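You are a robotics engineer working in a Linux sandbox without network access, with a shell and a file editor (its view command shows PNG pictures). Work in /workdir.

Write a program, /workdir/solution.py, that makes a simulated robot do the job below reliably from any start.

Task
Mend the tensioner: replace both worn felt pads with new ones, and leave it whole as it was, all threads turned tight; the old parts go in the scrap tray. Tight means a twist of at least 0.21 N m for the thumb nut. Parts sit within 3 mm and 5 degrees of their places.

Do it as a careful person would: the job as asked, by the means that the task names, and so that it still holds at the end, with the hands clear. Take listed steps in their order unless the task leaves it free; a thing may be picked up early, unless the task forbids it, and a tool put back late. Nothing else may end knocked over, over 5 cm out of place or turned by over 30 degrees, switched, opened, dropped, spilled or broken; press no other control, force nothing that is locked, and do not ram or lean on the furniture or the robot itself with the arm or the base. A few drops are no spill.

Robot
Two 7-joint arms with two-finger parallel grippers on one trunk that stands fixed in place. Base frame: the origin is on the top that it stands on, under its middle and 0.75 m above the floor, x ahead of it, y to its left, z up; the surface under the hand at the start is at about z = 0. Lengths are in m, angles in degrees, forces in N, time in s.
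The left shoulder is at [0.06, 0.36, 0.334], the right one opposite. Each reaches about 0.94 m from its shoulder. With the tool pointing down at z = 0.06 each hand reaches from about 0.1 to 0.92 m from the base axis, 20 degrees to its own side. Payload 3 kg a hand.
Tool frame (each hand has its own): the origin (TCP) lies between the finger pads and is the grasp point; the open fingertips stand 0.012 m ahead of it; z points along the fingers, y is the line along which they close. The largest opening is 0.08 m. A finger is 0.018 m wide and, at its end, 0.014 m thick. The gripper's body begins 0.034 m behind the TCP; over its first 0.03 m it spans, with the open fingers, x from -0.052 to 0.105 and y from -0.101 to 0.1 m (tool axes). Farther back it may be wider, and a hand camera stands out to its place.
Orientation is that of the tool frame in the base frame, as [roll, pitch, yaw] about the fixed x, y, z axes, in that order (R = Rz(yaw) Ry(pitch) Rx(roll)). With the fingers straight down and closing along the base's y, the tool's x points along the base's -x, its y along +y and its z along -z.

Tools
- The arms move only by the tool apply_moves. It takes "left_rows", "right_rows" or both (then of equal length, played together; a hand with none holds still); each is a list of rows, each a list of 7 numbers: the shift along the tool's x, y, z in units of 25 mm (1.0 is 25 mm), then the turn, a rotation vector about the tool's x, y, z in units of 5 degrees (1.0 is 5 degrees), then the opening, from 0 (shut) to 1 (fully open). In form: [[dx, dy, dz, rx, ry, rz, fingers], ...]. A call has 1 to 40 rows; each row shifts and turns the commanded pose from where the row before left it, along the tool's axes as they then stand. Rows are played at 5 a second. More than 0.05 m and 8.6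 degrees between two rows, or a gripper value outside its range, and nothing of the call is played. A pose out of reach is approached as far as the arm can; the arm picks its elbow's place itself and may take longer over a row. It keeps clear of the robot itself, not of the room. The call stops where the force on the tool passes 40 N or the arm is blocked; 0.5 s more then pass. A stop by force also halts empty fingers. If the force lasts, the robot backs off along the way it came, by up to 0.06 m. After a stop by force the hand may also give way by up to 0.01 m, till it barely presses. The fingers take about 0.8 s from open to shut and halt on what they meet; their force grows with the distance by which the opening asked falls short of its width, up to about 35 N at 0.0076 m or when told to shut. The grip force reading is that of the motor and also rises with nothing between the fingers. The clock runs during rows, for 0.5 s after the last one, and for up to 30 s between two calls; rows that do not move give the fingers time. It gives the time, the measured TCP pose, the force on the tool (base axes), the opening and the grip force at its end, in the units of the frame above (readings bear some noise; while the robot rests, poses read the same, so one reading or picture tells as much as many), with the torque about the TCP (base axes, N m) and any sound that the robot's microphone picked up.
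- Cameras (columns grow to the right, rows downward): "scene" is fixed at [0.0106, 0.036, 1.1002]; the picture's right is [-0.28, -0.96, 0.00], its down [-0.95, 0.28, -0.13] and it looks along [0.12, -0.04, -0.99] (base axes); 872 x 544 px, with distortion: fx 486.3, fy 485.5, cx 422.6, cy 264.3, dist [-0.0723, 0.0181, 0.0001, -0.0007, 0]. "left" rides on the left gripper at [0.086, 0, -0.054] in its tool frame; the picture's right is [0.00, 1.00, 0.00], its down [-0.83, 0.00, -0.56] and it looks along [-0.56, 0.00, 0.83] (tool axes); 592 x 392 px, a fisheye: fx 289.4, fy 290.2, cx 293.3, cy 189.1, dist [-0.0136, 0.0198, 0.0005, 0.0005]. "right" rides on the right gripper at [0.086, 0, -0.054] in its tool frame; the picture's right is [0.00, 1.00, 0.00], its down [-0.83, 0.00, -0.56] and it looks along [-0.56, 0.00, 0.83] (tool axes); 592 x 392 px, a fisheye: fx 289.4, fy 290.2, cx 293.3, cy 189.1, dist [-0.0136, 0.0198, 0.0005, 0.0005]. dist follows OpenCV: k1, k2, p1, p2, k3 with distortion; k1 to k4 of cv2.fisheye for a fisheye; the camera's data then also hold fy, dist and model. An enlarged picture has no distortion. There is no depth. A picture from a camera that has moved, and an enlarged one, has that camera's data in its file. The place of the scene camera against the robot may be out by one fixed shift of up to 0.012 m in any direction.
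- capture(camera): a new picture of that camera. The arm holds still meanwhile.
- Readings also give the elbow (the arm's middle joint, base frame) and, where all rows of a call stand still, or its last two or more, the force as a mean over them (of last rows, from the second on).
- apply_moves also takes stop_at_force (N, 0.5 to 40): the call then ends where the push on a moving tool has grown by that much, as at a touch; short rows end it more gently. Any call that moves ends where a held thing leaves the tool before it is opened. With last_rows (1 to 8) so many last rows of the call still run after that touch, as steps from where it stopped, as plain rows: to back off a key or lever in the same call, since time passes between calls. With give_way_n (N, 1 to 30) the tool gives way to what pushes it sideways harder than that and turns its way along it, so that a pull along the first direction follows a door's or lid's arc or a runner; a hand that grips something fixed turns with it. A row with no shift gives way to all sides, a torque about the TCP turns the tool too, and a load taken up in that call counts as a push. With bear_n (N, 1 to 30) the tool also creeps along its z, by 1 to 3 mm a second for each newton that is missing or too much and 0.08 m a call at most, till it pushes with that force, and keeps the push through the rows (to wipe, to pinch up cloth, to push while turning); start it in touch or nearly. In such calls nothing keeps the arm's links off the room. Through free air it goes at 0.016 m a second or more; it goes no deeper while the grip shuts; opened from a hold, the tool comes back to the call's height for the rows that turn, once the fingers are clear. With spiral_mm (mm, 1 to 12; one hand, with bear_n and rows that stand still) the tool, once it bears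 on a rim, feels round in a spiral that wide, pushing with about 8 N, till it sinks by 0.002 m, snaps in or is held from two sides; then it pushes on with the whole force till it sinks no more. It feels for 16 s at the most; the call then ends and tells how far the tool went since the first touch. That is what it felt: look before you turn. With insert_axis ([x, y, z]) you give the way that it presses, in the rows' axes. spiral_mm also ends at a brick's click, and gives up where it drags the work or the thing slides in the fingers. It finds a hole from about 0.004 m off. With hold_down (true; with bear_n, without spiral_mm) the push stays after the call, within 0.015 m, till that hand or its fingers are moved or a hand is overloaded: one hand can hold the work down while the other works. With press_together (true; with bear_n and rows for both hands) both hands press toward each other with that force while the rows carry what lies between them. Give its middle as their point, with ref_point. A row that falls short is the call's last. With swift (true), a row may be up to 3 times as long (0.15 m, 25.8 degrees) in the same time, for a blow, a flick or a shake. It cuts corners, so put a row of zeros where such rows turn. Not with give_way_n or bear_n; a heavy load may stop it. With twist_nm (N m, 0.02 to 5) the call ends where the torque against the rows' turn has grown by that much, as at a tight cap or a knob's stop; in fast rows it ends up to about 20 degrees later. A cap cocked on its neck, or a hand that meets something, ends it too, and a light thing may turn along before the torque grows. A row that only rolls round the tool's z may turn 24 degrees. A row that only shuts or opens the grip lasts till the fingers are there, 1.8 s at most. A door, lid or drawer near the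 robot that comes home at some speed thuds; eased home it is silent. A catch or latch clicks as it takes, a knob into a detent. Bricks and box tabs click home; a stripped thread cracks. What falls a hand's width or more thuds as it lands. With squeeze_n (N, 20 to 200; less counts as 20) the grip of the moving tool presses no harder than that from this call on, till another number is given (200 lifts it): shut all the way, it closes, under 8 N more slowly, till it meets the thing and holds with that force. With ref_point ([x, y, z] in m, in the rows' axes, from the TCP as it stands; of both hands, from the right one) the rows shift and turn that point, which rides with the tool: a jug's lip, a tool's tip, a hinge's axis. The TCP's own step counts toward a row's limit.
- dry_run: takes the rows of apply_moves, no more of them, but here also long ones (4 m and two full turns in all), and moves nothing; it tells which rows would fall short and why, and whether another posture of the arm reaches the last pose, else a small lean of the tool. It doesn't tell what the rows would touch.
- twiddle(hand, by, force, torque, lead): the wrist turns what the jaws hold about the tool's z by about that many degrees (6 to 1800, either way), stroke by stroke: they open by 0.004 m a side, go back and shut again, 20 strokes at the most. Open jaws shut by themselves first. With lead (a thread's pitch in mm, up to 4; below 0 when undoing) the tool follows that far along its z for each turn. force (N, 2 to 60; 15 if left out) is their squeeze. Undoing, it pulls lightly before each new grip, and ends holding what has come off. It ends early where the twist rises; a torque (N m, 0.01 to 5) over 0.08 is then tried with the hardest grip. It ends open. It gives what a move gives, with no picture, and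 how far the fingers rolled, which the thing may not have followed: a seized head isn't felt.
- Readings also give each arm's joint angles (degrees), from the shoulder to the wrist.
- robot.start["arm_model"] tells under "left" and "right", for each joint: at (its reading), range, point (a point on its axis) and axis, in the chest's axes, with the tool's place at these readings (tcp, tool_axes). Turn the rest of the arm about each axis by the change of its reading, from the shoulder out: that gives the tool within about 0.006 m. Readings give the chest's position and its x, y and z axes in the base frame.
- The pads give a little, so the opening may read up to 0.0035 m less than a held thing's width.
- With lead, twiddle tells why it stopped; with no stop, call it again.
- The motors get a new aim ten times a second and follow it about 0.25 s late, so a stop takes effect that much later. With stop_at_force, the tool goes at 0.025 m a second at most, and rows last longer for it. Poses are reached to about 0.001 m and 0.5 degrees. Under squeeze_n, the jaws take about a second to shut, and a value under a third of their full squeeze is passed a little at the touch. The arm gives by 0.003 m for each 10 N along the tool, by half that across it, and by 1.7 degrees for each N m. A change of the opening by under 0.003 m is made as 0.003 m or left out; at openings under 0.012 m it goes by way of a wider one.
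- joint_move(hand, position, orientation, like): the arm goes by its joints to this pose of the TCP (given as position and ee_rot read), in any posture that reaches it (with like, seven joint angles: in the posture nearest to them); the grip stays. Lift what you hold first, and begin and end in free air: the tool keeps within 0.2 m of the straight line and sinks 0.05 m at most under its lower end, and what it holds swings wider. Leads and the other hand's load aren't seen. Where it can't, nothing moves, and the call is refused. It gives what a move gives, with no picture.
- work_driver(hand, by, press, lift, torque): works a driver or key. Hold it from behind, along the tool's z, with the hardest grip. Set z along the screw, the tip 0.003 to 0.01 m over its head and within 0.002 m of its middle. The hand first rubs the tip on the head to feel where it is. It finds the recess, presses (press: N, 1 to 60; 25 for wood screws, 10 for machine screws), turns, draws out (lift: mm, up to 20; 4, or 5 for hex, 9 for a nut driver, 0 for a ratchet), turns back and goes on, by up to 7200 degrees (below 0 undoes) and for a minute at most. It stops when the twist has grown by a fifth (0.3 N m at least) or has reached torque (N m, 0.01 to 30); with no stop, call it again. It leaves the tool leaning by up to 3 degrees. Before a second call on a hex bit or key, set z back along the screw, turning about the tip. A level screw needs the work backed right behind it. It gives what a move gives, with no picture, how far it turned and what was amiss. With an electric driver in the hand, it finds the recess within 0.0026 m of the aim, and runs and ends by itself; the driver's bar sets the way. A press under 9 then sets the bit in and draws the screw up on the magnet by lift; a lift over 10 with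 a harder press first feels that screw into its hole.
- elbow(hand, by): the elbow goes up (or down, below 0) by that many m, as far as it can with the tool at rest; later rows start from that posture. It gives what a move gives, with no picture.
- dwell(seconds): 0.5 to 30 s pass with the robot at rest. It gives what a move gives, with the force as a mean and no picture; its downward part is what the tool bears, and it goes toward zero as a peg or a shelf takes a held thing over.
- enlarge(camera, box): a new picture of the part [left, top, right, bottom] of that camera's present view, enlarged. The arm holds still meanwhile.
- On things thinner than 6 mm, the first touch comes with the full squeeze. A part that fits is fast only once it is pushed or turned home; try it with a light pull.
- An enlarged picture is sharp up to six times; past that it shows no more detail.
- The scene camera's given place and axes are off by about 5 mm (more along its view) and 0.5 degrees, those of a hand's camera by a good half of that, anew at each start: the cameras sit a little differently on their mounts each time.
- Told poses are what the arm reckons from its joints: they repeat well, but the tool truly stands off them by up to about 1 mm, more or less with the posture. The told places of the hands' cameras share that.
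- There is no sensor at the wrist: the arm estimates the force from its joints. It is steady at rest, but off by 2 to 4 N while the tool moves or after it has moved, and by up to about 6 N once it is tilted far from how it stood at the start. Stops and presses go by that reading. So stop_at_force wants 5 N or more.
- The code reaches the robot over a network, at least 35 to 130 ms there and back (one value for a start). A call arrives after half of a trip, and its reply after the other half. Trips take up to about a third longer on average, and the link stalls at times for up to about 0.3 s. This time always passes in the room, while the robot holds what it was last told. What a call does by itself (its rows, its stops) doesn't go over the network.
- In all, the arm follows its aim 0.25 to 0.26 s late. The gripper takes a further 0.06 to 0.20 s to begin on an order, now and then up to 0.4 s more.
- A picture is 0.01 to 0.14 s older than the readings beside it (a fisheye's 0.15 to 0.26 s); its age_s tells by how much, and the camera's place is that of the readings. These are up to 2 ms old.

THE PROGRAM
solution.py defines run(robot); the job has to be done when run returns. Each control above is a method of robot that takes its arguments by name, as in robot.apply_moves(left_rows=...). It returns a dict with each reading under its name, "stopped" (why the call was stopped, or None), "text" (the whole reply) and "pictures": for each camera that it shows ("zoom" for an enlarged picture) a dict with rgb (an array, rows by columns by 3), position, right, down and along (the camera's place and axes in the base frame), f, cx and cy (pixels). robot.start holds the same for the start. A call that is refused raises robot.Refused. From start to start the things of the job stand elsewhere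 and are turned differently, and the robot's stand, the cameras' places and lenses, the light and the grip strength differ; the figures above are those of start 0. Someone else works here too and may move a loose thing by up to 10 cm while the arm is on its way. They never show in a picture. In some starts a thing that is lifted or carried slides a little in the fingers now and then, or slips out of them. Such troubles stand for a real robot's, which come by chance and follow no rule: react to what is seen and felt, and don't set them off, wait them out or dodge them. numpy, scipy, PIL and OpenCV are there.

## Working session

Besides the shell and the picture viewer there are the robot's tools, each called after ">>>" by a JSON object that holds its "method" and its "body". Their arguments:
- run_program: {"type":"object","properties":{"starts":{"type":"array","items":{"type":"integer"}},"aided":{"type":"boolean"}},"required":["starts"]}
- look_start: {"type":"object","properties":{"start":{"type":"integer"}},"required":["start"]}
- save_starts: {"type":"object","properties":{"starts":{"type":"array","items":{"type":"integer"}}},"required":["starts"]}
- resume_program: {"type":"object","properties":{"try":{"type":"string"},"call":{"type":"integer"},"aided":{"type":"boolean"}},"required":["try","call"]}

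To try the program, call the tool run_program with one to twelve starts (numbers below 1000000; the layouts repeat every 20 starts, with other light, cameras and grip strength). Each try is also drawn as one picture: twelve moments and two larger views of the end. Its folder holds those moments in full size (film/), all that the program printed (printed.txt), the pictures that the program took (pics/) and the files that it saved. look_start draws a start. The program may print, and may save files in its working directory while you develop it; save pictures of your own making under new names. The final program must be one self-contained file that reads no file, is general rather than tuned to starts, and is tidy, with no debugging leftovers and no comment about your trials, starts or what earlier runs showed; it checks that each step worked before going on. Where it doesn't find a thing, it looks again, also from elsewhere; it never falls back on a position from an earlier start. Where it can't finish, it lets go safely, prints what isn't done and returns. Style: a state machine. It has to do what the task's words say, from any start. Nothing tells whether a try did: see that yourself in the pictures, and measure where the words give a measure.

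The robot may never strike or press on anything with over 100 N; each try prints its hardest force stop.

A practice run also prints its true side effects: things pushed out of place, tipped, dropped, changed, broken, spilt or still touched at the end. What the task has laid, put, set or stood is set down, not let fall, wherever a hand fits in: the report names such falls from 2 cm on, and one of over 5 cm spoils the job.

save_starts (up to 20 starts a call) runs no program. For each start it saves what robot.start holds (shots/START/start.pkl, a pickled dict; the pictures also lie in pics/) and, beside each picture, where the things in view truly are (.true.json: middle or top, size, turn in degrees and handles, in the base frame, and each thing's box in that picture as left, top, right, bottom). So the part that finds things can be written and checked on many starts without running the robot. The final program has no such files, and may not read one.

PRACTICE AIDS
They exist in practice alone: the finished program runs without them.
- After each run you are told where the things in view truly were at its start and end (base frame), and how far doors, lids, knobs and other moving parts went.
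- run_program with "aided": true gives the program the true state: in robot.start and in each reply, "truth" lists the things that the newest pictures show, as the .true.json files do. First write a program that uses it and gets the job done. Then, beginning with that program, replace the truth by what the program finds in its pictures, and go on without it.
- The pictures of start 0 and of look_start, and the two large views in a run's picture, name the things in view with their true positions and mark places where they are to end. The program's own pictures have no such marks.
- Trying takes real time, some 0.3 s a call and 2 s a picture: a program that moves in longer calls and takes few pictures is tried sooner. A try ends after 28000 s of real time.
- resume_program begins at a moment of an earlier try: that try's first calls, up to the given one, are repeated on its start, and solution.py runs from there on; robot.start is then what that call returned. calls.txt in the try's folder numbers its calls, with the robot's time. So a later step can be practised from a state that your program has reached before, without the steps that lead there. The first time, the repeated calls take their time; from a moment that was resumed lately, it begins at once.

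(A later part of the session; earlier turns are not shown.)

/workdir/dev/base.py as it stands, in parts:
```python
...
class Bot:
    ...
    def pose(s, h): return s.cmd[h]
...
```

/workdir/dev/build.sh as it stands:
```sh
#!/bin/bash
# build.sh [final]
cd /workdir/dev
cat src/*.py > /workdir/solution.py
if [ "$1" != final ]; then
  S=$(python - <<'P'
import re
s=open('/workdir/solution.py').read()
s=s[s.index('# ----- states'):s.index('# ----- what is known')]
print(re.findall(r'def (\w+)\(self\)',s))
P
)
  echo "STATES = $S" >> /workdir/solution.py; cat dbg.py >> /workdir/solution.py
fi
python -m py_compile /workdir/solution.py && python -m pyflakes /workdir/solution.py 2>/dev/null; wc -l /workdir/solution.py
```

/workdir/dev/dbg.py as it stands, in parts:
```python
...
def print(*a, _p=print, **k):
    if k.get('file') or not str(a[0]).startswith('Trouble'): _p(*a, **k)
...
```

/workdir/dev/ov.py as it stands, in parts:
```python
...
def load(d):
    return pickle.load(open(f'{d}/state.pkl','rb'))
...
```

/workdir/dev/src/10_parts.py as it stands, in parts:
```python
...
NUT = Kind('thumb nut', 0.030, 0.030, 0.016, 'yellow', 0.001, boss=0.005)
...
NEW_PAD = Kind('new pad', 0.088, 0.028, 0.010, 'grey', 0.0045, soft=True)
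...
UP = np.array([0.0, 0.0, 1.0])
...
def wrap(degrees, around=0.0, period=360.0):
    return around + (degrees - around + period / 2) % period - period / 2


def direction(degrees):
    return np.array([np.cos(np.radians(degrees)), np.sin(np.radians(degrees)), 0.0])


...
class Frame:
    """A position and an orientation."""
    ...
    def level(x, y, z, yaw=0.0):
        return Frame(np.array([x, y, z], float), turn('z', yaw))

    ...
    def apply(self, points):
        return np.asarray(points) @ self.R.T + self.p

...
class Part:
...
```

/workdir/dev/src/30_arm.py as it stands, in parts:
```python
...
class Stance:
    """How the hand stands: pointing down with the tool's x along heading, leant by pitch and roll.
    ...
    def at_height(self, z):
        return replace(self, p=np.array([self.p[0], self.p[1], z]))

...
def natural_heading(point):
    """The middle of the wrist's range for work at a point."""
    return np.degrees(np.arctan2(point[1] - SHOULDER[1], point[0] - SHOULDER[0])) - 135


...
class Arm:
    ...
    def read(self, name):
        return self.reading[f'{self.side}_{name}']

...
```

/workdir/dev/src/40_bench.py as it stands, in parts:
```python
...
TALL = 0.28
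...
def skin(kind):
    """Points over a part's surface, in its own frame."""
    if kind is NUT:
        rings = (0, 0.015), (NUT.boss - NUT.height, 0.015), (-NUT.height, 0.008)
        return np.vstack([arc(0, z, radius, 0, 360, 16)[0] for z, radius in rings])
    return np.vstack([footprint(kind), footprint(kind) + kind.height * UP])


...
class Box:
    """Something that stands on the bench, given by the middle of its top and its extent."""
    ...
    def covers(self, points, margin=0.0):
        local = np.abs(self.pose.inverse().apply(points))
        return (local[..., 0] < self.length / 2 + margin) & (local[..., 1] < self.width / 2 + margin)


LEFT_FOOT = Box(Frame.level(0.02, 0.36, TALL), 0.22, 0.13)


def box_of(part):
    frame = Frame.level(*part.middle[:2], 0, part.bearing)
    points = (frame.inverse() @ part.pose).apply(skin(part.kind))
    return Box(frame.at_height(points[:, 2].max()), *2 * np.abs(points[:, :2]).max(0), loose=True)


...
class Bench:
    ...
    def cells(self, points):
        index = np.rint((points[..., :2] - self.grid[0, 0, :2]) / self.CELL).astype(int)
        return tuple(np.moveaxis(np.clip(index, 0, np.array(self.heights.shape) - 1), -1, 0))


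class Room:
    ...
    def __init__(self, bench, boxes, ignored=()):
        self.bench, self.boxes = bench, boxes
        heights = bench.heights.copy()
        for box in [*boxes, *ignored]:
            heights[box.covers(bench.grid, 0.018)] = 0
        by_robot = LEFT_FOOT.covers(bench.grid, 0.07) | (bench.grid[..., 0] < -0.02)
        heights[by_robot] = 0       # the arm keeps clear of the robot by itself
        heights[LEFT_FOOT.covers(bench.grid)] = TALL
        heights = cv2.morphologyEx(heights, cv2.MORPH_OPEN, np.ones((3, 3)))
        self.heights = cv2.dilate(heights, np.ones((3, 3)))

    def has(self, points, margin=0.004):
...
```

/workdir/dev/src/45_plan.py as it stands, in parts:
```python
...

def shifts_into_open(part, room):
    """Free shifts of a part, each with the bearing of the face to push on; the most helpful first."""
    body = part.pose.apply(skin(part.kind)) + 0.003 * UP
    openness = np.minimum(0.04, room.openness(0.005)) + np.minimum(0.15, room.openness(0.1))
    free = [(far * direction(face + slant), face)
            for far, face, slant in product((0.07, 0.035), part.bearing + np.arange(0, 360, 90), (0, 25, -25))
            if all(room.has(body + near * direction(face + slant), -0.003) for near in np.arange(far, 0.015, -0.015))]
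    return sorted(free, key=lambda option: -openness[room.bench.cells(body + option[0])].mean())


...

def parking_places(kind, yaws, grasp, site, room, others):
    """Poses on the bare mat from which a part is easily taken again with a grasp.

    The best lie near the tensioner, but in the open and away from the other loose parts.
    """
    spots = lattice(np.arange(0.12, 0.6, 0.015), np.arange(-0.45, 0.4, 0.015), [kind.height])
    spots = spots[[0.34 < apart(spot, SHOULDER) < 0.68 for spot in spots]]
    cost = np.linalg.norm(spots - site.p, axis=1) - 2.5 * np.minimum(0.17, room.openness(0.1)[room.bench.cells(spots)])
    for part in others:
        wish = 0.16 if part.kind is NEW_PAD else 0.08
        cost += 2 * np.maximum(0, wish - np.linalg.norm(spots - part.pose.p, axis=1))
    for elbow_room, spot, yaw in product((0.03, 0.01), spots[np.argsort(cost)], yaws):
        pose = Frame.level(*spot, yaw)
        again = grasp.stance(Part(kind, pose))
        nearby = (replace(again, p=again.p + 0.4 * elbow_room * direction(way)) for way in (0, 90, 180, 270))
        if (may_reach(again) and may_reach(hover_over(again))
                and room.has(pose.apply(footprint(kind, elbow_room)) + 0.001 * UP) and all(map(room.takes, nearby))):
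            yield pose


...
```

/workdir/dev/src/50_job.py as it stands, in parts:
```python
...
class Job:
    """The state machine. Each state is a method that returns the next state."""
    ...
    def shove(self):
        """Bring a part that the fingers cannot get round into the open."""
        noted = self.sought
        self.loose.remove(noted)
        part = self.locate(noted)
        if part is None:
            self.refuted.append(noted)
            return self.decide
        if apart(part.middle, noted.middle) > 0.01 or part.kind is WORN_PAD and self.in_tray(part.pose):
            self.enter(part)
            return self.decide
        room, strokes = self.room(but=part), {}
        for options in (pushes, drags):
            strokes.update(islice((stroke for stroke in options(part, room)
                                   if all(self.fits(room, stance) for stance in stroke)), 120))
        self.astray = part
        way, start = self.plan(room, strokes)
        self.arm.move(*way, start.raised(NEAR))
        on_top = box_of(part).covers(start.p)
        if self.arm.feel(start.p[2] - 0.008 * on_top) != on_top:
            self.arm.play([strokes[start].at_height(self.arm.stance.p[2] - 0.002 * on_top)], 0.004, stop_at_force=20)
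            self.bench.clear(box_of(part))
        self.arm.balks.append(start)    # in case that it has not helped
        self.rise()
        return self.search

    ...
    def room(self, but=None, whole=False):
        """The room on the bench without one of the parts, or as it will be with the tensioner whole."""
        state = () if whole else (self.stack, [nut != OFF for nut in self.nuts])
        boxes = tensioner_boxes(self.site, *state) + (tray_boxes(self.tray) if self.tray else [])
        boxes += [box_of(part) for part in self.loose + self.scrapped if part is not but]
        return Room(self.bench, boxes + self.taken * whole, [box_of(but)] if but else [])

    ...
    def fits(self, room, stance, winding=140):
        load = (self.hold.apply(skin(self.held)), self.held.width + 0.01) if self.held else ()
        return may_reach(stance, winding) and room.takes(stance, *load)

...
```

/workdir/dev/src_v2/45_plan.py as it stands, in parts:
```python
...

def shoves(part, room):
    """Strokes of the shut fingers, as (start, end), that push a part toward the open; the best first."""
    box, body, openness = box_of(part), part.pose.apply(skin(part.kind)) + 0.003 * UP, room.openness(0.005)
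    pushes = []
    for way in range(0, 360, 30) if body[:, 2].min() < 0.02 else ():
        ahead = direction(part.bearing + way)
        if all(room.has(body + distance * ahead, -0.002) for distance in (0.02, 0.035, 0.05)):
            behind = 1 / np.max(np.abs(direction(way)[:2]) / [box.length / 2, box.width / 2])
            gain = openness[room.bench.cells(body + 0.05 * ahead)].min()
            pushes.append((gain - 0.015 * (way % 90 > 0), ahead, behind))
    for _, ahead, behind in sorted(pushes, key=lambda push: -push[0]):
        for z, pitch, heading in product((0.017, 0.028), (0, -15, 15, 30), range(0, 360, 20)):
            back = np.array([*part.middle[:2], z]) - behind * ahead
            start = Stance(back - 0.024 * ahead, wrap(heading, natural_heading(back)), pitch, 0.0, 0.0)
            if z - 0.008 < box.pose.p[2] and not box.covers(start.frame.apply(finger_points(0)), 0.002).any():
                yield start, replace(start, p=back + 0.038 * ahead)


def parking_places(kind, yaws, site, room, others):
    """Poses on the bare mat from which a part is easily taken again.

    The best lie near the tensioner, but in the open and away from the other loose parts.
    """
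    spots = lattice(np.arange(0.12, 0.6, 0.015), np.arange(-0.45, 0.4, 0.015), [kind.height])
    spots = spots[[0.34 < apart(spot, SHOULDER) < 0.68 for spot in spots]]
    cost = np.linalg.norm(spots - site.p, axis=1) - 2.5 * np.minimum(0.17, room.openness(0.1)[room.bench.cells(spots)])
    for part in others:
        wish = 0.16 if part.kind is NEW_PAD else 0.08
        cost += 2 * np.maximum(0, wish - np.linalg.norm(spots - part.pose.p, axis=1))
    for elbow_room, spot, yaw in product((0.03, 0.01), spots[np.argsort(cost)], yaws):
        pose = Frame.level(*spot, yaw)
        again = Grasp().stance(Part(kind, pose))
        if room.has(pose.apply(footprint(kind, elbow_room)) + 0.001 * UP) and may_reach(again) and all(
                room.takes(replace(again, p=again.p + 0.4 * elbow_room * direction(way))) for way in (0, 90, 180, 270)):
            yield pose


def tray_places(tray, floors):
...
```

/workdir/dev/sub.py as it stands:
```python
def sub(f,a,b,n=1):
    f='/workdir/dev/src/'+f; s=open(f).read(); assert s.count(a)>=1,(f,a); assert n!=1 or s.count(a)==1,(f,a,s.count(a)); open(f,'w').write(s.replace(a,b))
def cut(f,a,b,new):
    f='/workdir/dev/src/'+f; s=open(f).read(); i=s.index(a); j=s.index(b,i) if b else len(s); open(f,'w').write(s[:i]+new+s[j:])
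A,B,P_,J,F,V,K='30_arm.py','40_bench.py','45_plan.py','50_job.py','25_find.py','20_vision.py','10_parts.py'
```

```bash
cd /workdir/dev/src; cat 50_job.py | tail -n +401; cat 30_arm.py
```

```text
    def room(self, but=None, whole=False):
        """The room on the bench without one of the parts, or as it will be with the tensioner whole."""
        state = () if whole else (self.stack, [nut != OFF for nut in self.nuts])
        boxes = tensioner_boxes(self.site, *state) + (tray_boxes(self.tray) if self.tray else [])
        boxes += [box_of(part) for part in self.loose + self.scrapped if part is not but]
        return Room(self.bench, boxes + self.taken * whole, [box_of(but)] if but else [])

    def in_tray(self, pose):
        return bool(self.tray and Box(self.tray, TRAY.length, TRAY.width).covers(pose.apply(skin(WORN_PAD))).all())

    def grips(self, kind):
        """Whether the fingers are shut on something about as wide as a part of this kind."""
        return (kind is not None and 0.6 * kind.width < self.arm.read('opening') < kind.width + 0.008
                and self.arm.read('finger_force') > 1.0)

    @property
    def slide(self):
        """How the held part is off a plain hold."""
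        return plain_hold(self.held).inverse() @ self.hold

    def holds_level(self):
        return self.slide.angle < 32 and abs(self.slide.R[2, 1]) < 0.1

    def holds_squarely(self):
        squeezed = self.held.soft and self.arm.stance.opening == 0
        return (abs(self.slide.p[0]) < 0.006 and abs(self.slide.p[2]) < 0.003 and not squeezed
                and Part(self.held, self.slide).tilt < 4)

    def stance_for(self, pose):
        """How the hand must stand for the part that it holds to have a pose."""
        tool = pose @ self.hold.inverse()
        return Stance.of(tool, self.arm.stance.opening, natural_heading(tool.p))

    def stance_on(self, pose, floor):
        """The same, at the height at which the part, or else the hand, comes down on a floor."""
        stance = self.stance_for(pose)
        lowest = [stance.frame.apply(points)[:, 2].min() - clearance for points, clearance in (
            (self.hold.apply(skin(self.held)), 0), (finger_points(self.held.width + 0.01), FINGER_CLEARANCE + 0.0002),
            (PALM, PALM_CLEARANCE + 0.0002))]
        return stance.raised(floor - min(lowest))

    # ----- looking

    def look(self):
        self.arm.rest()
        picture = self.robot.capture(camera='right')['pictures']['right']
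        if self.mat is None:
            self.mat = mat_colour(View(picture, self.mount, (1, 1, 1)))
        view = View(picture, self.mount, self.mat)
        if self.held is not PLATE:      # which mirrors the mat
            self.bench.add(view)
        return view

    def look_about(self, finds):
        """Look from one place after another until a picture shows what is sought. Returns whether one did."""
        for lookout in self.tour:
            way = self.route(self.room(), replace(lookout, opening=self.arm.stance.opening if self.held else WIDE_OPEN))
            if way:
                self.arm.move(*way)
                if finds(self.look()):
                    return True
        self.tour, self.refuted = iter(LOOKOUTS), []
        return False

    def note(self, view, kind, least=0.5):
        """Remember what may be loose parts of a kind. Returns whether there were new ones."""
        count = len(self.loose)
        for guess in patches(view, kind, kind.height):
            known = any(apart(guess.p, part.pose.p) < 0.02 for part in self.loose + self.scrapped + self.refuted)
            if not known and apart(guess.p, self.site.p) > 0.035 and self.bench.lies_open(kind, guess):
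                pose = snap_level(view, kind, guess, 0.008)
                if support(view, kind, pose) > least:
                    self.loose.append(Part(kind, pose))
        return len(self.loose) > count

    def note_tray(self, view):
        tray = find_tray(view, self.tray)
        self.tray = tray or self.tray
        return tray is not None

    def sight(self, part):
        """Bring the pose of a part on the mat up to date. Returns whether it is still there."""
        view = self.look()
        pose = snap_level(view, part.kind, part.pose, 0.012)
        if not is_there(view, part.kind, pose):
            return False
        part.pose = pose
        return True

    def locate(self, part):
        """Look from all sides round the place where a part was. Returns it as it now lies, or None."""
        spot = part.middle
        for _ in range(2):
            views, room = [], self.room(but=part)
            headings = natural_heading(spot) + np.arange(-120, 121, 60)
            for heading in headings[::1 if self.arm.stance.heading < headings[2] else -1]:
                if way := next(filter(None, (self.route(room, stance) for stance in lookouts(spot, heading))), None):
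                    self.arm.move(*way)
                    views.append(self.look())
            if len(views) < 2:
                return None
            pose, sureness = Search(views, part.kind, spot, self.room(but=part)).run()
            if apart(pose.p, spot) < (0.08 if sureness > SURE else 0.03):
                break
            spot = pose.p
        found = at_rest(part.kind, pose)
        alike = not found.lies_on_mat or any(is_there(view, found.kind, snap_level(view, found.kind, found.pose, 0.003))
                                             for view in views)
        return replace(found, located=True) if sureness > SURE and alike else None

    def sits(self, view, part, uprights):
        """Whether a part is seen in its place on the studs."""
        pose = vote(view, part.kind, part.pose, (0.0015, 0.0015, 0, 0, 0, 1.5), uprights)
        pose = fit(view, part.kind, pose, (0.001, 0.001, 0.001, 0, 0, 1), uprights)
        return support(view, part.kind, pose, uprights) > 0.55

    def measure_hold(self):
        """See how the part sits in the fingers. Returns whether that could be told."""
        view, kind, tool = self.look(), self.held, self.arm.frame
        if not self.grips(kind):
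            raise Trouble(f'the {kind.name} has left the fingers')
        if self.slide.angle > 45:
            return False
        if kind.soft:       # which is squeezed, and may stay a little askew
            kind = replace(kind, width=min(self.arm.read('opening'), kind.width))
        pose = vote(view, kind, tool @ self.hold, (0.011, 0, 0.004, 0, 8, 6 * kind.soft))
        spin = 0 if kind is NUT else 2 if kind.soft else 0.3
        pose = fit(view, kind, pose, (0.002, 0.0004, 0.002, 0.3, 2, spin))
        if support(view, kind, pose) < 0.6:
            return False
        self.hold = tool.inverse() @ pose
        return True

    def is_held_well(self):
        """If the hold cannot be made out, the part is taken anew once; after that feel has to do."""
        self.doubts = not self.measure_hold() and not self.doubts
        return not self.doubts and self.holds_squarely()

    # ----- doing

    def fits(self, room, stance, winding=140):
        load = (self.hold.apply(skin(self.held)), self.held.width + 0.01) if self.held else ()
        return may_reach(stance, winding) and room.takes(stance, *load)

    def route(self, room, goal, below=(), kinds=(low_ways, high_ways)):
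        """A free way in reach to a stance, from which the hand can go on to those below."""
        here, hub = self.arm.stance, self.site.at_height(TRAVEL).p
        if not all(self.fits(room, stance) for stance in (*below[::-1], goal)):
            return None
        for ways in kinds:
            free = (way for way in ways(here, goal, hub) if all(
                self.fits(room, stance, 160) if ways is low_ways else may_reach(stance, 160)
                for stance in steps(here, way, 0.02, 10)))
            for way in islice(free, 3):
                hitch = self.arm.hitch([*way, *below])
                if hitch is None:
                    return way
                if 'no clear posture' in hitch:
                    return None
        return None

    def plan(self, room, goals):
        """One of the first of these low stances that can be reached, and the way to its hover.

        What slips out on a high way bounces far, so a low way to a worse stance is preferred.
        """
        goals = (goal for goal in goals if self.fits(room, goal) and not self.arm.balked_at(goal))
        while batch := list(islice(goals, 12 if self.held else 1)):
            for ways, goal in product((low_ways, high_ways), batch):
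                if way := self.route(room, hover_over(goal), (goal.raised(NEAR), goal), [ways]):
                    return way, goal
        raise Trouble('there is no room for the hand')

    def go(self, goal):
        way = self.route(self.room(), goal)
        if way is None:
            raise Trouble('there is no free way')
        self.arm.move(*way)

    def rise(self):
        """Go up to the height for travel, by feel as long as the fingers are among things."""
        if not self.arm.feel(max(self.arm.stance.p[2], min(self.arm.stance.p[2] + 0.025, 0.105)), 15, 0.005):
            raise Trouble('the hand is caught')
        self.arm.move(self.arm.stance.at_height(max(TRAVEL, self.arm.stance.p[2])), shift=0.015)

    def shut(self, part):
        """Shut the fingers on a part. Returns whether they hold it.

        To pinch felt they start from close by, and again if they have overshot.
        """
        if not (part.kind.soft and part.is_level):
            self.arm.fingers(0.0)
            return self.grips(part.kind)
        for gap in (0.003, 0.004, 0.0025, 0.005):
            self.arm.fingers(part.kind.width + gap)
            self.arm.fingers(pinch(part.kind))
            self.arm.rest()
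            if 1.8 < self.arm.read('finger_force') < 7:
                break
        return self.grips(part.kind)

    def take(self, part, grasp):
        """Shut the fingers on a part and lift it, slowly as long as it may be on the studs."""
        kind, goal, self.astray = part.kind, grasp.stance(part), part
        self.arm.settle(goal.raised(NEAR))
        if not self.arm.feel(goal.p[2], 8) and self.arm.height > goal.p[2] + 0.003:
            self.arm.balks.append(goal)
            raise Trouble(f'the fingers met something over the {kind.name}')
        if not self.shut(part):
            self.arm.balks.append(goal)
            raise Trouble(f'the fingers did not shut on the {kind.name}')
        self.held, self.hold = kind, grasp.hold(part)
        self.tour, self.refuted = iter(LOOKOUTS), []
        self.bench.clear(box_of(part))
        on_studs = apart(goal.p, self.site.p) < 0.06
        if not self.arm.feel(max(goal.p[2] + 0.02, (STUD_TOP + 0.025) * on_studs), 15, 0.004):
            raise Trouble(f'the {kind.name} is caught')
        self.arm.move(replace(hover_over(goal), opening=self.arm.stance.opening), shift=0.02)
        if not self.grips(kind):
            raise Trouble(f'the {kind.name} has left the fingers')

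    def put_down(self, goal, leeway):
        kind = self.held
        self.arm.move(goal.raised(NEAR), shift=0.02)
        self.arm.feel(goal.p[2] - (0.0005 if kind.soft else 0.004))
        if self.arm.height > goal.p[2] + leeway:
            self.taken.append(box_of(Part(kind, self.arm.frame @ self.hold)))
            raise Trouble(f'something lies where the {kind.name} was to go')
        self.let_go()
        goal = replace(goal, opening=self.arm.stance.opening)
        self.arm.move(goal.raised(NEAR), hover_over(goal), shift=0.02)

    def let_go(self):
        """Open the fingers a little. What they held is astray until it has been seen again."""
        opening = self.arm.read('opening')
        if self.held is not None:
            self.astray, opening = Part(self.held, self.arm.frame @ self.hold), max(opening, self.held.width)
        self.held = self.hold = None
        self.arm.fingers(min(WIDE_OPEN, opening + 0.01))

    def nut_stance(self, stud, heading):
        z = NUT_TOP + NUT.grip_height + max(0, HALF_TURNS - self.half_turns[stud]) * LEAD
        return Stance(np.array([*studs(self.site)[stud][:2], z]), heading, opening=NUT.width + 0.01)

    def reach_nut(self, stud, heading):
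        goal = self.nut_stance(stud, heading)
        if np.linalg.norm(goal.p - self.arm.stance.p) > 0.008:
            self.go(goal.at_height(TRAVEL))
            self.arm.settle(goal.raised(0.025))
            if not self.arm.feel(goal.p[2], 8, 0.005):
                self.miss_nut(stud)

    def grip_nut(self, stud, heading):
        """Open, swing back to the start of a stroke, and shut on the nut."""
        here, start = self.arm.stance, self.nut_stance(stud, heading)
        self.arm.move(replace(here, opening=start.opening), replace(start, heading=here.heading), start, start,
                      replace(start, opening=0.0), swing=22.5)
        if abs(self.arm.read('opening') - NUT.width) > 0.004:
            self.miss_nut(stud)

    def miss_nut(self, stud):
        if self.half_turns[stud] < 3:       # so loose that it may have come off
            self.nuts[stud], self.astray = OFF, Part(NUT, Frame.level(*studs(self.site)[stud]))
        raise Trouble('the fingers did not get hold of a thumb nut')

    def turn_by_feel(self, end):
        """Turn a nut on in small steps. Returns the twist at which it came to bear, or 0.

        With a weak grip the fingers ride over the knurl, and so open a little, before the twist is ample.
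        The reading has an offset, so the twist is taken as its fall when the fingers open.
        """
        idle = np.median(self.idle_twist or [0.0])
        twists, narrowest = [], self.arm.read('opening')
        for stance in steps(self.arm.stance, [end], 0.01, 6):
            self.arm.move(stance)
            twists.append(self.arm.read('moment')[2])
            narrowest = min(narrowest, self.arm.read('opening'))
            rides, peak = self.arm.read('opening') > narrowest + 0.0004, max(twists[-4:])
            if peak - idle > (LEAST_TWIST if rides else AMPLE_TWIST):
                self.arm.fingers(NUT.width + 0.01)
                return peak - self.arm.read('moment')[2]
        return 0.0


def run(robot):
    Job(robot).run()
# ---------------------------------------------------------------------------------------------
# Moving
# ---------------------------------------------------------------------------------------------

SHOULDER = np.array([0.06, -0.36, 0.334])
WIDE_OPEN = 0.08


class Trouble(Exception):
    """A step did not go as it should."""


@dataclass(frozen=True, eq=False)
class Stance:
    """How the hand stands: pointing down with the tool's x along heading, leant by pitch and roll.

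    The heading is not wrapped, so that it also tells how far the wrist is wound.
    """
    p: np.ndarray
    heading: float
    pitch: float = 0.0
    roll: float = 0.0
    opening: float = WIDE_OPEN

    @staticmethod
    def of(frame, opening, near):
        roll, pitch, yaw = Rotation.from_matrix(frame.R).as_euler('xyz', degrees=True)
        return Stance(frame.p, wrap(yaw, near), -pitch, wrap(roll - 180), opening)

    @property
    def angles(self):
        return np.array([self.heading, self.pitch, self.roll])

    @property
    def frame(self):
        return Frame(self.p, turn('xyz', [180 + self.roll, -self.pitch, self.heading]))

    @property
    def wrist(self):
        return self.frame.apply([0, 0, -0.207])

    def at_height(self, z):
        return replace(self, p=np.array([self.p[0], self.p[1], z]))

    def raised(self, rise):
        return replace(self, p=self.p + rise * UP)

    def toward(self, goal, share):
        angles = self.angles + share * (goal.angles - self.angles)
        return Stance(self.p + share * (goal.p - self.p), *angles, goal.opening)


def steps(start, path, shift, swing):
    """The stances on the way from start through those of a path, no farther apart than given."""
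    for goal in path:
        count = max(np.linalg.norm(goal.p - start.p) / shift, np.abs(goal.angles - start.angles).sum() / swing)
        count = max(1, int(np.ceil(count - 1e-6)))
        yield from (start.toward(goal, (k + 1) / count) for k in range(count))
        start = goal


def natural_heading(point):
    """The middle of the wrist's range for work at a point."""
    return np.degrees(np.arctan2(point[1] - SHOULDER[1], point[0] - SHOULDER[0])) - 135


def may_reach(stance, winding=140):
    """A quick test that keeps the wrist off the wall, and spares the robot's own where it is sure to fail."""
    wrist = stance.wrist
    wound = stance.heading - natural_heading(wrist)
    if wrist[2] < 0.17 and wound > 55:      # a low wrist does not clear the bench when it points outward
        return False
    clears_wall = max(stance.p[0], wrist[0]) < BENCH[1] - 0.14
    return clears_wall and 0.265 < apart(wrist, SHOULDER) < 0.82 and abs(wound) < winding


class Arm:
    """One arm. It keeps track of the commanded stance, from which all rows count."""

    def __init__(self, robot, side):
        self.robot, self.side, self.reading = robot, side, robot.start
        self.stance = Stance.of(self.frame, self.read('opening'), -180)
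        self.balks = []     # stances that it did not get to

    def read(self, name):
        return self.reading[f'{self.side}_{name}']

    @property
    def frame(self):
        return Frame(np.array(self.read('position')), turn('xyz', self.read('ee_rot')))

    @property
    def height(self):
        return self.read('position')[2]

    def rows(self, stances):
        rows = []
        for before, after in zip([self.stance, *stances], stances):
            change = before.frame.inverse() @ after.frame
            spin = Rotation.from_matrix(change.R).as_rotvec(degrees=True)
            rows.append(np.round([*change.p / 0.025, *spin / 5, min(1.0, after.opening / WIDE_OPEN)], 6).tolist())
        return {f'{self.side}_rows': rows}

    def hitch(self, path):
        """What would keep the arm from going through the stances of a path, or None."""
        rows = self.rows(list(steps(self.stance, path, 0.08, 30))[:40])
        return self.robot.dry_run(**rows).get(f'{self.side} hand would fall short')

    def play(self, path, shift=0.04, swing=8.0, **options):
        """Go through the stances of a path. Returns why the arm stopped early, or None.

        It goes on a few times after falling short, or after a slip that leaves the part in the fingers.
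        """
        ahead, retries = list(steps(self.stance, path, shift, swing)), 3
        while ahead:
            stances, ahead, opening = ahead[:40], ahead[40:], self.read('opening')
            self.reading = self.robot.apply_moves(**self.rows(stances), **options)
            stop = self.reading['stopped']
            misses = [stance.frame.inverse() @ self.frame for stance in stances]
            pressed = 'bear_n' in options
            if not (stop or pressed) and np.linalg.norm(misses[-1].p) < 0.008 and misses[-1].angle < 4:
                self.stance = stances[-1]
                continue
            row = int(np.argmin([np.linalg.norm(miss.p) + miss.angle / 300 for miss in misses]))
            self.stance = Stance.of(self.frame, stances[row].opening, stances[row].heading)
            still_holds = self.read('finger_force') > 2 and abs(self.read('opening') - opening) < 0.002
            if pressed or not retries or stop and not ('left the tool' in stop and still_holds):
                return stop if stop or pressed else 'the arm fell short'
            ahead, retries = list(steps(self.stance, stances[row:] + ahead, shift, swing)), retries - 1
        return None

    def move(self, *path, **options):
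        stop = self.play(path, **options)
        if stop:
            self.balks += [path[-1]] * ('left the tool' not in stop)
            raise Trouble(stop)

    def balked_at(self, stance):
        return any(apart(stance.p, balk.p) < 0.05 and np.abs(stance.angles - balk.angles).sum() < 5
                   for balk in self.balks)

    def settle(self, goal):
        """Go to a stance and take out what the reading shows it to be off."""
        self.move(goal)
        for _ in range(4):
            error = goal.frame.inverse() @ self.frame
            if np.linalg.norm(error.p) < 0.0009 and error.angle < 0.8:
                break
            self.stance = goal.toward(Stance.of(self.frame, goal.opening, goal.heading), 0.65)
            self.move(goal)

    def feel(self, z, force=6.0, shift=0.003, slack=0.006):
        """Go straight up or down to a height. Returns False if the tool met something first.

        The force reading jumps now and then, so a touch more than slack short of that height
        counts only if it comes again.
        """
        start, touched = self.stance, np.inf
        while stop := self.play([start.at_height(z)], shift, stop_at_force=force):
            if 'the force on the tool' not in stop:
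                raise Trouble(stop)
            self.stance = start.at_height(self.height)
            if abs(self.height - z) < slack or abs(self.height - touched) < 0.002:
                return False
            touched = self.height
        return True

    def feel_round(self, force, radius_mm):
        """Press down and circle until what the hand holds sinks."""
        self.play([self.stance] * 3, bear_n=force, spiral_mm=radius_mm)

    def fingers(self, opening):
        self.play([replace(self.stance, opening=opening)])

    def rest(self):
        self.play([self.stance])
```

View /workdir/start0/pics/000_scene.png

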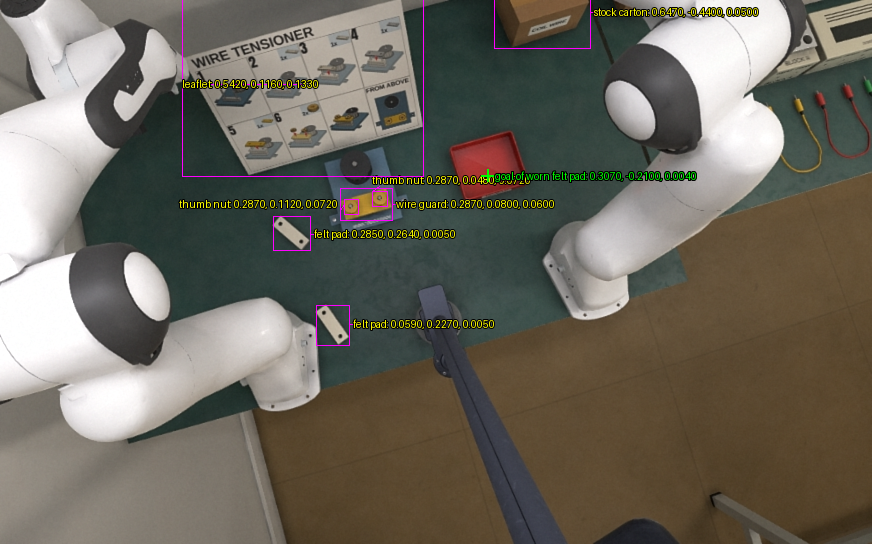

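```bash
cd /workdir/dev; cat pads.py dbg.py sm.sh dr.sh st.sh; cat t_g.py; ls ../runs | tail -20
```

```text
# ---- test: fetch and park both new pads only
def _decide(self):
    self.n_done = getattr(self, 'n_done', [])
    if self.held is not None:
        self.n_done.append(1); return self.set_aside
    if self.astray: return self.search
    parked = getattr(self, 'parked', [])
    if len(parked) < len(self.n_done):
        parked.append(self.loose.pop(0)); self.taken.append(box_of(parked[-1])); self.scrap.append(self.tray.inverse() @ parked[-1].pose); self.parked = parked
    if len(parked) == 2:
        print('both parked'); return None
    return self.fetch
Job.decide = _decide
Job.wanted = NEW_PAD
PATIENCE = 6


# ======================= development only =======================
import os as _os, time as _time, pickle as _pickle, traceback as _tb
_LOG = open('log.txt', 'w')
def _log(*a): print(*a, file=_LOG, flush=True)
def _f(fr): return '(%s|%s)' % (' '.join('%.1f' % v for v in fr.p * 1000), ' '.join('%.1f' % v for v in Rotation.from_matrix(fr.R).as_euler('xyz', degrees=True)))
class _Proxy:
    def __init__(s, r): s.r = r; s.start = r.start; s.Refused = r.Refused; s.n = 0; s.t = 0; s.dry = 0; s.truth = None; s.pic = 0
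    def __getattr__(s, name):
        def call(**kw):
            s.n += 1
            out = getattr(s.r, name)(**kw)
            if name == 'dry_run':
                s.dry += 1; m = out.get('right hand would fall short')
                if m: _log('   dry', s.n, m[m.index('('):][:90])
            elif name == 'capture':
                s.truth = out.get('truth'); s.pic = s.n
                if s.truth: _log('   truth', s.n, ' '.join('%s%s/%s/%s' % (t['name'].split()[0][:4], [round(v * 1000) for v in t.get('centre', t.get('top'))], t['yaw'], t.get('tilt', 0)) for t in s.truth if t['name'] not in ('leaflet', 'stock carton')).replace(', ', ','))
            else:
                s.t = out['t']
                extra = [l for l in out['text'].split('\n') if not l.startswith(('left', 'right', 'chest', 't:', 'head', 'stopped', 'stops so'))]
                _log('   %d t%.1f' % (s.n, s.t), {k: (len(v) if k.endswith('rows') else v) for k, v in kw.items() if k in ('right_rows', 'stop_at_force', 'bear_n', 'twist_nm')}, [round(v * 1000, 1) for v in out['right_position']], out['right_ee_rot'], 'F', out['right_contact_force'], 'Mz', out['right_moment'][2], 'op', out['right_opening'], out['right_finger_force'], (out['stopped'] or '')[30:90], extra or '')
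            return out
        return call
_P = None
_look = Job.look
def look(self):
    v = _look(self); v.n = _P.pic; v.tool = self.arm.frame
    return v
Job.look = look
_support = support
_SEEN = []
def support(view, kind, pose, uprights=()):
    s = _support(view, kind, pose, uprights)
    c = top_colours(view, kind, pose); r, _, b = np.median(c / c[:, 1:2], axis=0); g = c[:, 1]
    _log('  see', view.n, kind.name, _f(pose), 'sup %.2f r%.2f b%.2f g%.0f groove%.2f' % (s, r, b, np.median(g), g[6:15].min() / min(np.median(g[:6]), np.median(g[15:]))))
    _SEEN.append(dict(n=view.n, kind=kind.name, w=kind.width, p=pose.p, R=pose.R, up=list(uprights), s=s, state=_P.state, tool=(view.tool.p, view.tool.R), truth=_P.truth if view.n == _P.pic else None))
    return s
_check = Job.measure_hold
def measure_hold(self):
    r = _check(self); _log('  hold', r, self.held.name, _f(plain_hold(self.held).inverse() @ self.hold)); return r
Job.measure_hold = measure_hold
_srun = Search.run
def _search_run(self):
    pose, sure = _srun(self); part = Part(self.kind, pose)
    _log('  SEARCH', self.kind.name, [v.n for v in self.views], 'sure %.2f' % sure, (pose.apply([0, 0, -self.kind.height / 2]) * 1000).round().tolist(), 'tilt %.0f bearing %.0f' % (part.tilt, part.bearing))
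    _SEARCHES.append(dict(ns=[v.n for v in self.views], kind=self.kind.name, p=pose.p, R=pose.R, sure=sure, spot=self.cells[len(self.cells) // 2, len(self.cells) // 2, 0], boxes=[(b.pose.p, b.pose.R, b.length, b.width) for b in _ROOM[0].boxes], heights=_ROOM[0].heights.astype(np.float16), truth=_P.truth))
    return pose, sure
Search.run = _search_run
_SEARCHES, _ROOM = [], [None]
_sinit = Search.__init__
def _search_init(self, views, kind, spot, room):
    _ROOM[0] = room; _sinit(self, views, kind, spot, room)
Search.__init__ = _search_init
_take = Job.take
def take(self, part, grasp):
    _log('  take', part.kind.name, 'tilt %.0f' % part.tilt, grasp); return _take(self, part, grasp)
Job.take = take
def print(*a, _p=print, **k):
    if k.get('file') or not str(a[0]).startswith('Trouble'): _p(*a, **k)
def _wrap_state(name):
    f = getattr(Job, name)
    def g(self):
        _P.state = name; c0 = _time.process_time()
        _log('STATE', name, 'call', _P.n, 't%.0f' % _P.t, 'held', self.held and self.held.name, [k.name.split()[0] for k in self.stack], self.nuts, self.half_turns, 'loose', [(p.kind.name, (p.pose.p[:2] * 1000).round().tolist()) for p in self.loose], 'dry', _P.dry, 'cpu%.0f' % c0)
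        if name == 'decide':
            _pickle.dump({k: v for k, v in self.__dict__.items() if k in ('mount', 'mat')} | dict(searches=_SEARCHES, seen=_SEEN, heights=self.bench.heights), open('state.pkl', 'wb'))
        try: return f(self)
        except (Trouble, self.robot.Refused) as e:
            _log('TROUBLE', name, _P.n, str(e)[:200]); raise
    g.__name__ = name
    setattr(Job, name, g)
for _n in STATES: _wrap_state(_n)
def run(robot):
    global _P
    _P = _Proxy(robot); _P.state = ''
    job = _P.job = Job(_P)
    try: job.run()
    except Exception:
        _log(_tb.format_exc()); print(_tb.format_exc()[-400:])
    _pickle.dump(dict(mount=job.mount, mat=job.mat, searches=_SEARCHES, seen=_SEEN, heights=job.bench.heights), open('state.pkl', 'wb'))
    _log('END t%.0f calls %d dry %d' % (_P.t, _P.n, _P.dry))
#!/bin/bash
# sm.sh run  : one line a start + troubles
for d in /workdir/runs/$1_*; do echo "== $(basename $d) $(tail -1 $d/log.txt | cut -c1-80) | $(tail -1 $d/printed.txt | cut -c1-100)"; grep TROUBLE $d/log.txt | sed 's/stopped in row [0-9]* (right hand): //; s/; the commanded.*//; s/TROUBLE //' | cut -c1-90 | head -${2:-6}; done
#!/bin/bash
# dr.sh run_start [n] : drops, searches, takes, troubles
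python - "$@" <<'P'
import sys,re
n=int(sys.argv[2]) if len(sys.argv)>2 else 40; skip=int(sys.argv[3]) if len(sys.argv)>3 else 0; last=''; out=[]
for l in open(f'/workdir/runs/{sys.argv[1]}/log.txt'):
    l=l.strip()
    if l.startswith('truth'): last=l
    if l.startswith('SEARCH'):
        k={'thumb':'thum','wire':'wire','pressure':'pres','new':'felt','worn':'worn'}[l.split()[1]]
        out.append('  '+re.sub(r'\.0|,','',l[7:])+' | '+' '.join(t[4:] for t in last.split() if t.startswith(k)))
    elif l.startswith('take'): out.append('  '+re.sub(r'\w+=','',l))
    elif l.startswith('TROUBLE') and 'test drop' not in l or l.startswith('DROP') or l.startswith('STATE shove'): out.append(re.sub(r'stopped in row \d+ \(right hand\): |; the comm.*','',l)[:100])
print('\n'.join(out[skip:skip+n]))
P
#!/bin/bash
# st.sh run_start from to : log between two calls
awk -v a=$2 -v b=$3 '{ if ($1 ~ /^[0-9]+$/) n=$1; else if ($1=="truth"||$1=="dry") n=$2; if (n>=a && n<=b) print }' /workdir/runs/$1/log.txt | sed "s/'right_rows'/r/; s/'stop_at_force'/sf/; s/the force on the tool changed by as much as was asked.*/TOUCH/; s/, /,/g" | grep -v "${4:-^zzz}" | cut -c1-${5:-200}
exec(open('/workdir/dev/ov.py').read().split("if __name__")[0]); exec(open('/workdir/dev/src/50_job.py').read())
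from collections import Counter
class R:
    start={f'{s}_{k}':v for s in('left','right') for k,v in dict(position=[.3,0,.3],ee_rot=[180,0,-90],opening=.03).items()}

d='/workdir/runs/031_start428'; S=load(d); j=Job(R); j.bench.heights=S['heights']; j.site=Frame.level(.287,.08,.064,-90); j.tray=Frame.level(.307,-.21,.028,-90); j.nuts=[OFF,TO_UNDO]
s=S['searches'][0]; part=at_rest(NUT,Frame(s['p'],s['R'])); print(part.middle,part.tilt)
j.loose=[part,Part(NEW_PAD,Frame.level(.152,.062,.01,-168))]; room=j.room(but=part); j.arm.hitch=lambda p:None
for g in grasps(part):
    st=g.stance(part)
    if room.takes(st,opening=.03) and j.fits(room,st): print(g.pitch,g.flip,g.depth,g.play,st.heading,j.fits(room,hover_over(st)),end=' | ')
print(); print([(s.round(3),f) for s,f in shifts_into_open(part,room)])
print(len(list(pushes(part,room))),sum(all(j.fits(room,s) for s in st) for st in pushes(part,room)))
027_start427
028_start421
029_start420
029_start423
029_start425
029_start426
030_start420
031_start420
031_start423
031_start425
031_start428
032_start428
033_start440
033_start446
033_start457
033_start460
034_start440
034_start446
034_start460
035_start440
```

```bash
cd /workdir/dev/src; cat ../sub.py; python - <<'P'
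exec(open('../sub.py').read())
sub(B,'''LEFT_FOOT = Box(Frame.level(0.02, 0.36, TALL), 0.22, 0.13)
''','''LEFT_COLUMN = Box(Frame.level(0.02, 0.36, TALL), 0.22, 0.13)
LEFT_FOOT = [Box(Frame.level(-0.015, 0.36, 0.02), 0.15, 0.185), Box(Frame.level(0.06, 0.36, 0.02, 45), 0.125, 0.125)]
''')
sub(B,'''        by_robot = LEFT_FOOT.covers(bench.grid, 0.07) | (bench.grid[..., 0] < -0.02)
        heights[by_robot] = 0       # the arm keeps clear of the robot by itself
        heights[LEFT_FOOT.covers(bench.grid)] = TALL
''','''        by_robot = LEFT_COLUMN.covers(bench.grid, 0.07) | (bench.grid[..., 0] < -0.02)
        heights[by_robot] = 0       # the arm keeps clear of the robot by itself
        for box in (*LEFT_FOOT, LEFT_COLUMN):
            heights[box.covers(bench.grid)] = box.pose.p[2]
''')
cut(P_,'def shifts_into_open','def parking_places','''def shoves(part, room):
    """For each free shift of a part, the strokes of the shut fingers that bring it about; the most helpful first."""
    body = part.pose.apply(skin(part.kind)) + 0.003 * UP
    openness = np.minimum(0.04, room.openness(0.005)) + np.minimum(0.15, room.openness(0.1))
    options = []
    for far, face, slant in product((0.07, 0.035), (0, 90, 180, 270), (0, 25, -25)):
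        way = direction(part.bearing + face + slant)
        if all(room.has(body + near * way, -0.003) for near in np.arange(far, 0.015, -0.015)):
            gain = (openness[room.bench.cells(body + far * way)] - openness[room.bench.cells(body)]).mean()
            if part.kind is NUT or face % 180 or not slant:     # a bar that is pushed by its end runs straight
                options.append((gain, pushes(part, far * way, face)))
            if part.kind.soft and part.is_level and far > 0.05:
                options.append((gain / 2, drags(part, far * way)))
    return [strokes for _, strokes in sorted(options, key=lambda option: -option[0])]


def pushes(part, shift, face):
    """Strokes, as (start, end), that push a part from behind, along its bearing turned by face."""
    box, ahead = box_of(part), direction(part.bearing + face)
    behind = part.middle - ahead * ((box.width if face % 180 else box.length) / 2 + 0.02)
    asides = (0, 0.03, -0.03) if face % 180 and part.kind is not NUT else (0,)
    for pitch, z, aside, swing in product((0, -20, 20), (0.016, 0.028), asides, (0, 90, 180, 270, 45, 135, 225, 315)):
        point = behind + aside * direction(part.bearing)
        start = Stance(point, wrap(part.bearing + face + swing, natural_heading(point)), pitch, 0.0, 0.0).at_height(z)
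        if z - 0.009 < box.pose.p[2]:
            yield start, replace(start, p=start.p + shift + 0.008 * ahead)


def drags(part, shift):
    """Strokes that slide felt by its top."""
    for pitch, along, swing in product((0, -20, 20), (0, 0.025, -0.025), range(-135, 136, 15)):
        point = part.pose.apply([along, 0, 0.014])
        start = Stance(point, natural_heading(point) + swing, pitch, 0.0, 0.0)
        yield start, replace(start, p=point + shift)


''')
sub(J,'''        for options in (pushes, drags):
            strokes.update(islice((stroke for stroke in options(part, room)
                                   if all(self.fits(room, stance) for stance in stroke)), 120))
''','''        for options in shoves(part, room):
            strokes.update(islice((stroke for stroke in options if all(self.fits(room, end) for end in stroke)), 40))
''')
P
cat > ../t_g.py <<'E'
exec(open('/workdir/dev/ov.py').read().split("if __name__")[0]); exec(open('/workdir/dev/src/50_job.py').read())
import time
class R:
    start={f'{s}_{k}':v for s in('left','right') for k,v in dict(position=[.3,0,.3],ee_rot=[180,0,-90],opening=.03).items()}
d='/workdir/runs/034_start440'; S=load(d); j=Job(R); j.bench.heights=S['heights']; j.site=Frame.level(.287,.08,.064,-90); j.tray=Frame.level(.307,-.21,.028,-90)
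part=Part(NEW_PAD,Frame.level(.059,.227,.01,20)); j.loose=[part]; room=j.room(but=part)
t=time.time()
for o in shoves(part,room):
    L=[s for s in o if all(j.fits(room,e) for e in s)]
    print(o.__name__,len(L),L and (L[0][1].p-L[0][0].p).round(3), sorted({(round(s.pitch),round(s.heading)) for s,_ in L[:40]})[:14])
print(time.time()-t)
E
cd ..; ./build.sh; python t_g.py
```

```text
def sub(f,a,b,n=1):
    f='/workdir/dev/src/'+f; s=open(f).read(); assert s.count(a)>=1,(f,a); assert n!=1 or s.count(a)==1,(f,a,s.count(a)); open(f,'w').write(s.replace(a,b))
def cut(f,a,b,new):
    f='/workdir/dev/src/'+f; s=open(f).read(); i=s.index(a); j=s.index(b,i) if b else len(s); open(f,'w').write(s[:i]+new+s[j:])
A,B,P_,J,F,V,K='30_arm.py','40_bench.py','45_plan.py','50_job.py','25_find.py','20_vision.py','10_parts.py'
1979 /workdir/solution.py
pushes 0 [] []
pushes 0 [] []
pushes 0 [] []
pushes 0 [] []
pushes 0 [] []
pushes 0 [] []
pushes 0 [] []
drags 6 [ 0.024 -0.066  0.   ] [(-20, -92), (-20, -90), (-20, -77), (-20, -75), (-20, -62), (0, -73)]
drags 13 [ 0.049 -0.049  0.   ] [(-20, -107), (-20, -92), (-20, -90), (-20, -88), (-20, -77), (-20, -75), (-20, -73), (-20, -62), (-20, -60), (-20, -58), (0, -103), (0, -88), (0, -73)]
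drags 3 [-0.006 -0.07   0.   ] [(-20, -77), (-20, -75), (-20, -62)]
drags 3 [-0.049 -0.049  0.   ] [(-20, -118), (-20, -62), (-20, -60)]
drags 7 [-0.066 -0.024  0.   ] [(-20, -118), (-20, -77), (-20, -62), (-20, -60), (0, -103), (0, -88), (0, -73)]
pushes 0 [] []
drags 16 [ 0.07  -0.006  0.   ] [(-20, -118), (-20, -107), (-20, -105), (-20, -103), (-20, -92), (-20, -90), (-20, -88), (-20, -77), (-20, -75), (-20, -73), (-20, -62), (-20, -60), (-20, -58), (0, -103)]
drags 10 [-0.07   0.006  0.   ] [(-20, -118), (-20, -107), (-20, -105), (-20, -103), (-20, -92), (-20, -90), (-20, -88), (-20, -77), (-20, -75), (-20, -73)]
drags 6 [0.066 0.024 0.   ] [(-20, -103), (-20, -90), (-20, -88), (-20, -75), (-20, -73), (-20, -58)]
pushes 1 [0.04  0.015 0.   ] [(0, -70)]
pushes 0 [] []
0.3781588077545166
```

```bash
cd /workdir/dev; ./build.sh; cat pads.py >> ../solution.py; tail -22 ../solution.py | head -5
```

```text
1979 /workdir/solution.py
    job = _P.job = Job(_P)
    try: job.run()
    except Exception:
        _log(_tb.format_exc()); print(_tb.format_exc()[-400:])
    _pickle.dump(dict(mount=job.mount, mat=job.mat, searches=_SEARCHES, seen=_SEEN, heights=job.bench.heights), open('state.pkl', 'wb'))
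```

>>> {"method": "run_program", "body": {"starts": [440,460], "aided": true}}

```text
start 440: the program ran to its end; ended at 252 s after 247 calls; force stops 0; side effects: none; picture: runs/036_start440/film.png
truly, at the start (base frame, m): felt pad middle [0.059, 0.227, 0.005], turned -160.0 degrees; felt pad middle [0.285, 0.264, 0.005], turned -146.0 degrees; pressure plate middle [0.287, 0.08, 0.052], turned -90.0 degrees; wire guard middle [0.287, 0.08, 0.06], turned -90.0 degrees; thumb nut middle [0.287, 0.112, 0.072], turned -90.0 degrees; thumb nut middle [0.287, 0.048, 0.072], turned -90.0 degrees; worn felt pad middle [0.287, 0.08, 0.033], turned -90.0 degrees; worn felt pad middle [0.287, 0.08, 0.043], turned -90.0 degrees; scrap tray top [0.307, -0.21, 0.004], turned -90.0 degrees; leaflet middle [0.542, 0.116, 0.133], turned -90.0 degrees; stock carton middle [0.647, -0.44, 0.05], turned -87.0 degrees
truly, at the end (base frame, m): felt pad middle [0.173, 0.135, 0.005], turned 180.0 degrees; felt pad middle [0.285, 0.256, 0.005], turned -180.0 degrees; pressure plate middle [0.287, 0.08, 0.052], turned -90.0 degrees; wire guard middle [0.287, 0.08, 0.06], turned -90.0 degrees; thumb nut middle [0.287, 0.112, 0.072], turned -90.0 degrees; thumb nut middle [0.287, 0.048, 0.072], turned -90.0 degrees; worn felt pad middle [0.287, 0.08, 0.033], turned -90.0 degrees; worn felt pad middle [0.287, 0.08, 0.043], turned -90.0 degrees; scrap tray top [0.307, -0.21, 0.004], turned -90.0 degrees; scrap tray middle [0.307, -0.21, 0.014], turned -90.0 degrees; leaflet middle [0.542, 0.116, 0.133], turned -90.0 degrees
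both parked

start 460: the program ran to its end; ended at 370 s after 411 calls; force stops 0; side effects: none; picture: runs/036_start460/film.png
truly, at the start (base frame, m): felt pad middle [0.059, 0.227, 0.005], turned -160.0 degrees; felt pad middle [0.285, 0.264, 0.005], turned -146.0 degrees; wire guard middle [0.287, 0.08, 0.06], turned -90.0 degrees; thumb nut middle [0.287, 0.112, 0.072], turned -90.0 degrees; thumb nut middle [0.287, 0.048, 0.072], turned -90.0 degrees; worn felt pad middle [0.287, 0.08, 0.033], turned -90.0 degrees; worn felt pad middle [0.287, 0.08, 0.043], turned -90.0 degrees; scrap tray top [0.307, -0.21, 0.004], turned -90.0 degrees; leaflet middle [0.542, 0.116, 0.133], turned -90.0 degrees; scrap tray middle [0.307, -0.21, 0.014], turned -90.0 degrees
truly, at the end (base frame, m): felt pad middle [0.296, 0.255, 0.005], turned -180.0 degrees; felt pad middle [0.164, 0.12, 0.005], turned -180.0 degrees; pressure plate middle [0.287, 0.08, 0.052], turned -90.0 degrees; wire guard middle [0.287, 0.08, 0.06], turned -90.0 degrees; thumb nut middle [0.287, 0.112, 0.072], turned -90.0 degrees; thumb nut middle [0.287, 0.048, 0.072], turned -90.0 degrees; worn felt pad middle [0.287, 0.08, 0.033], turned -90.0 degrees; worn felt pad middle [0.287, 0.08, 0.043], turned -90.0 degrees; leaflet middle [0.542, 0.116, 0.133], turned -90.0 degrees
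both parked
```

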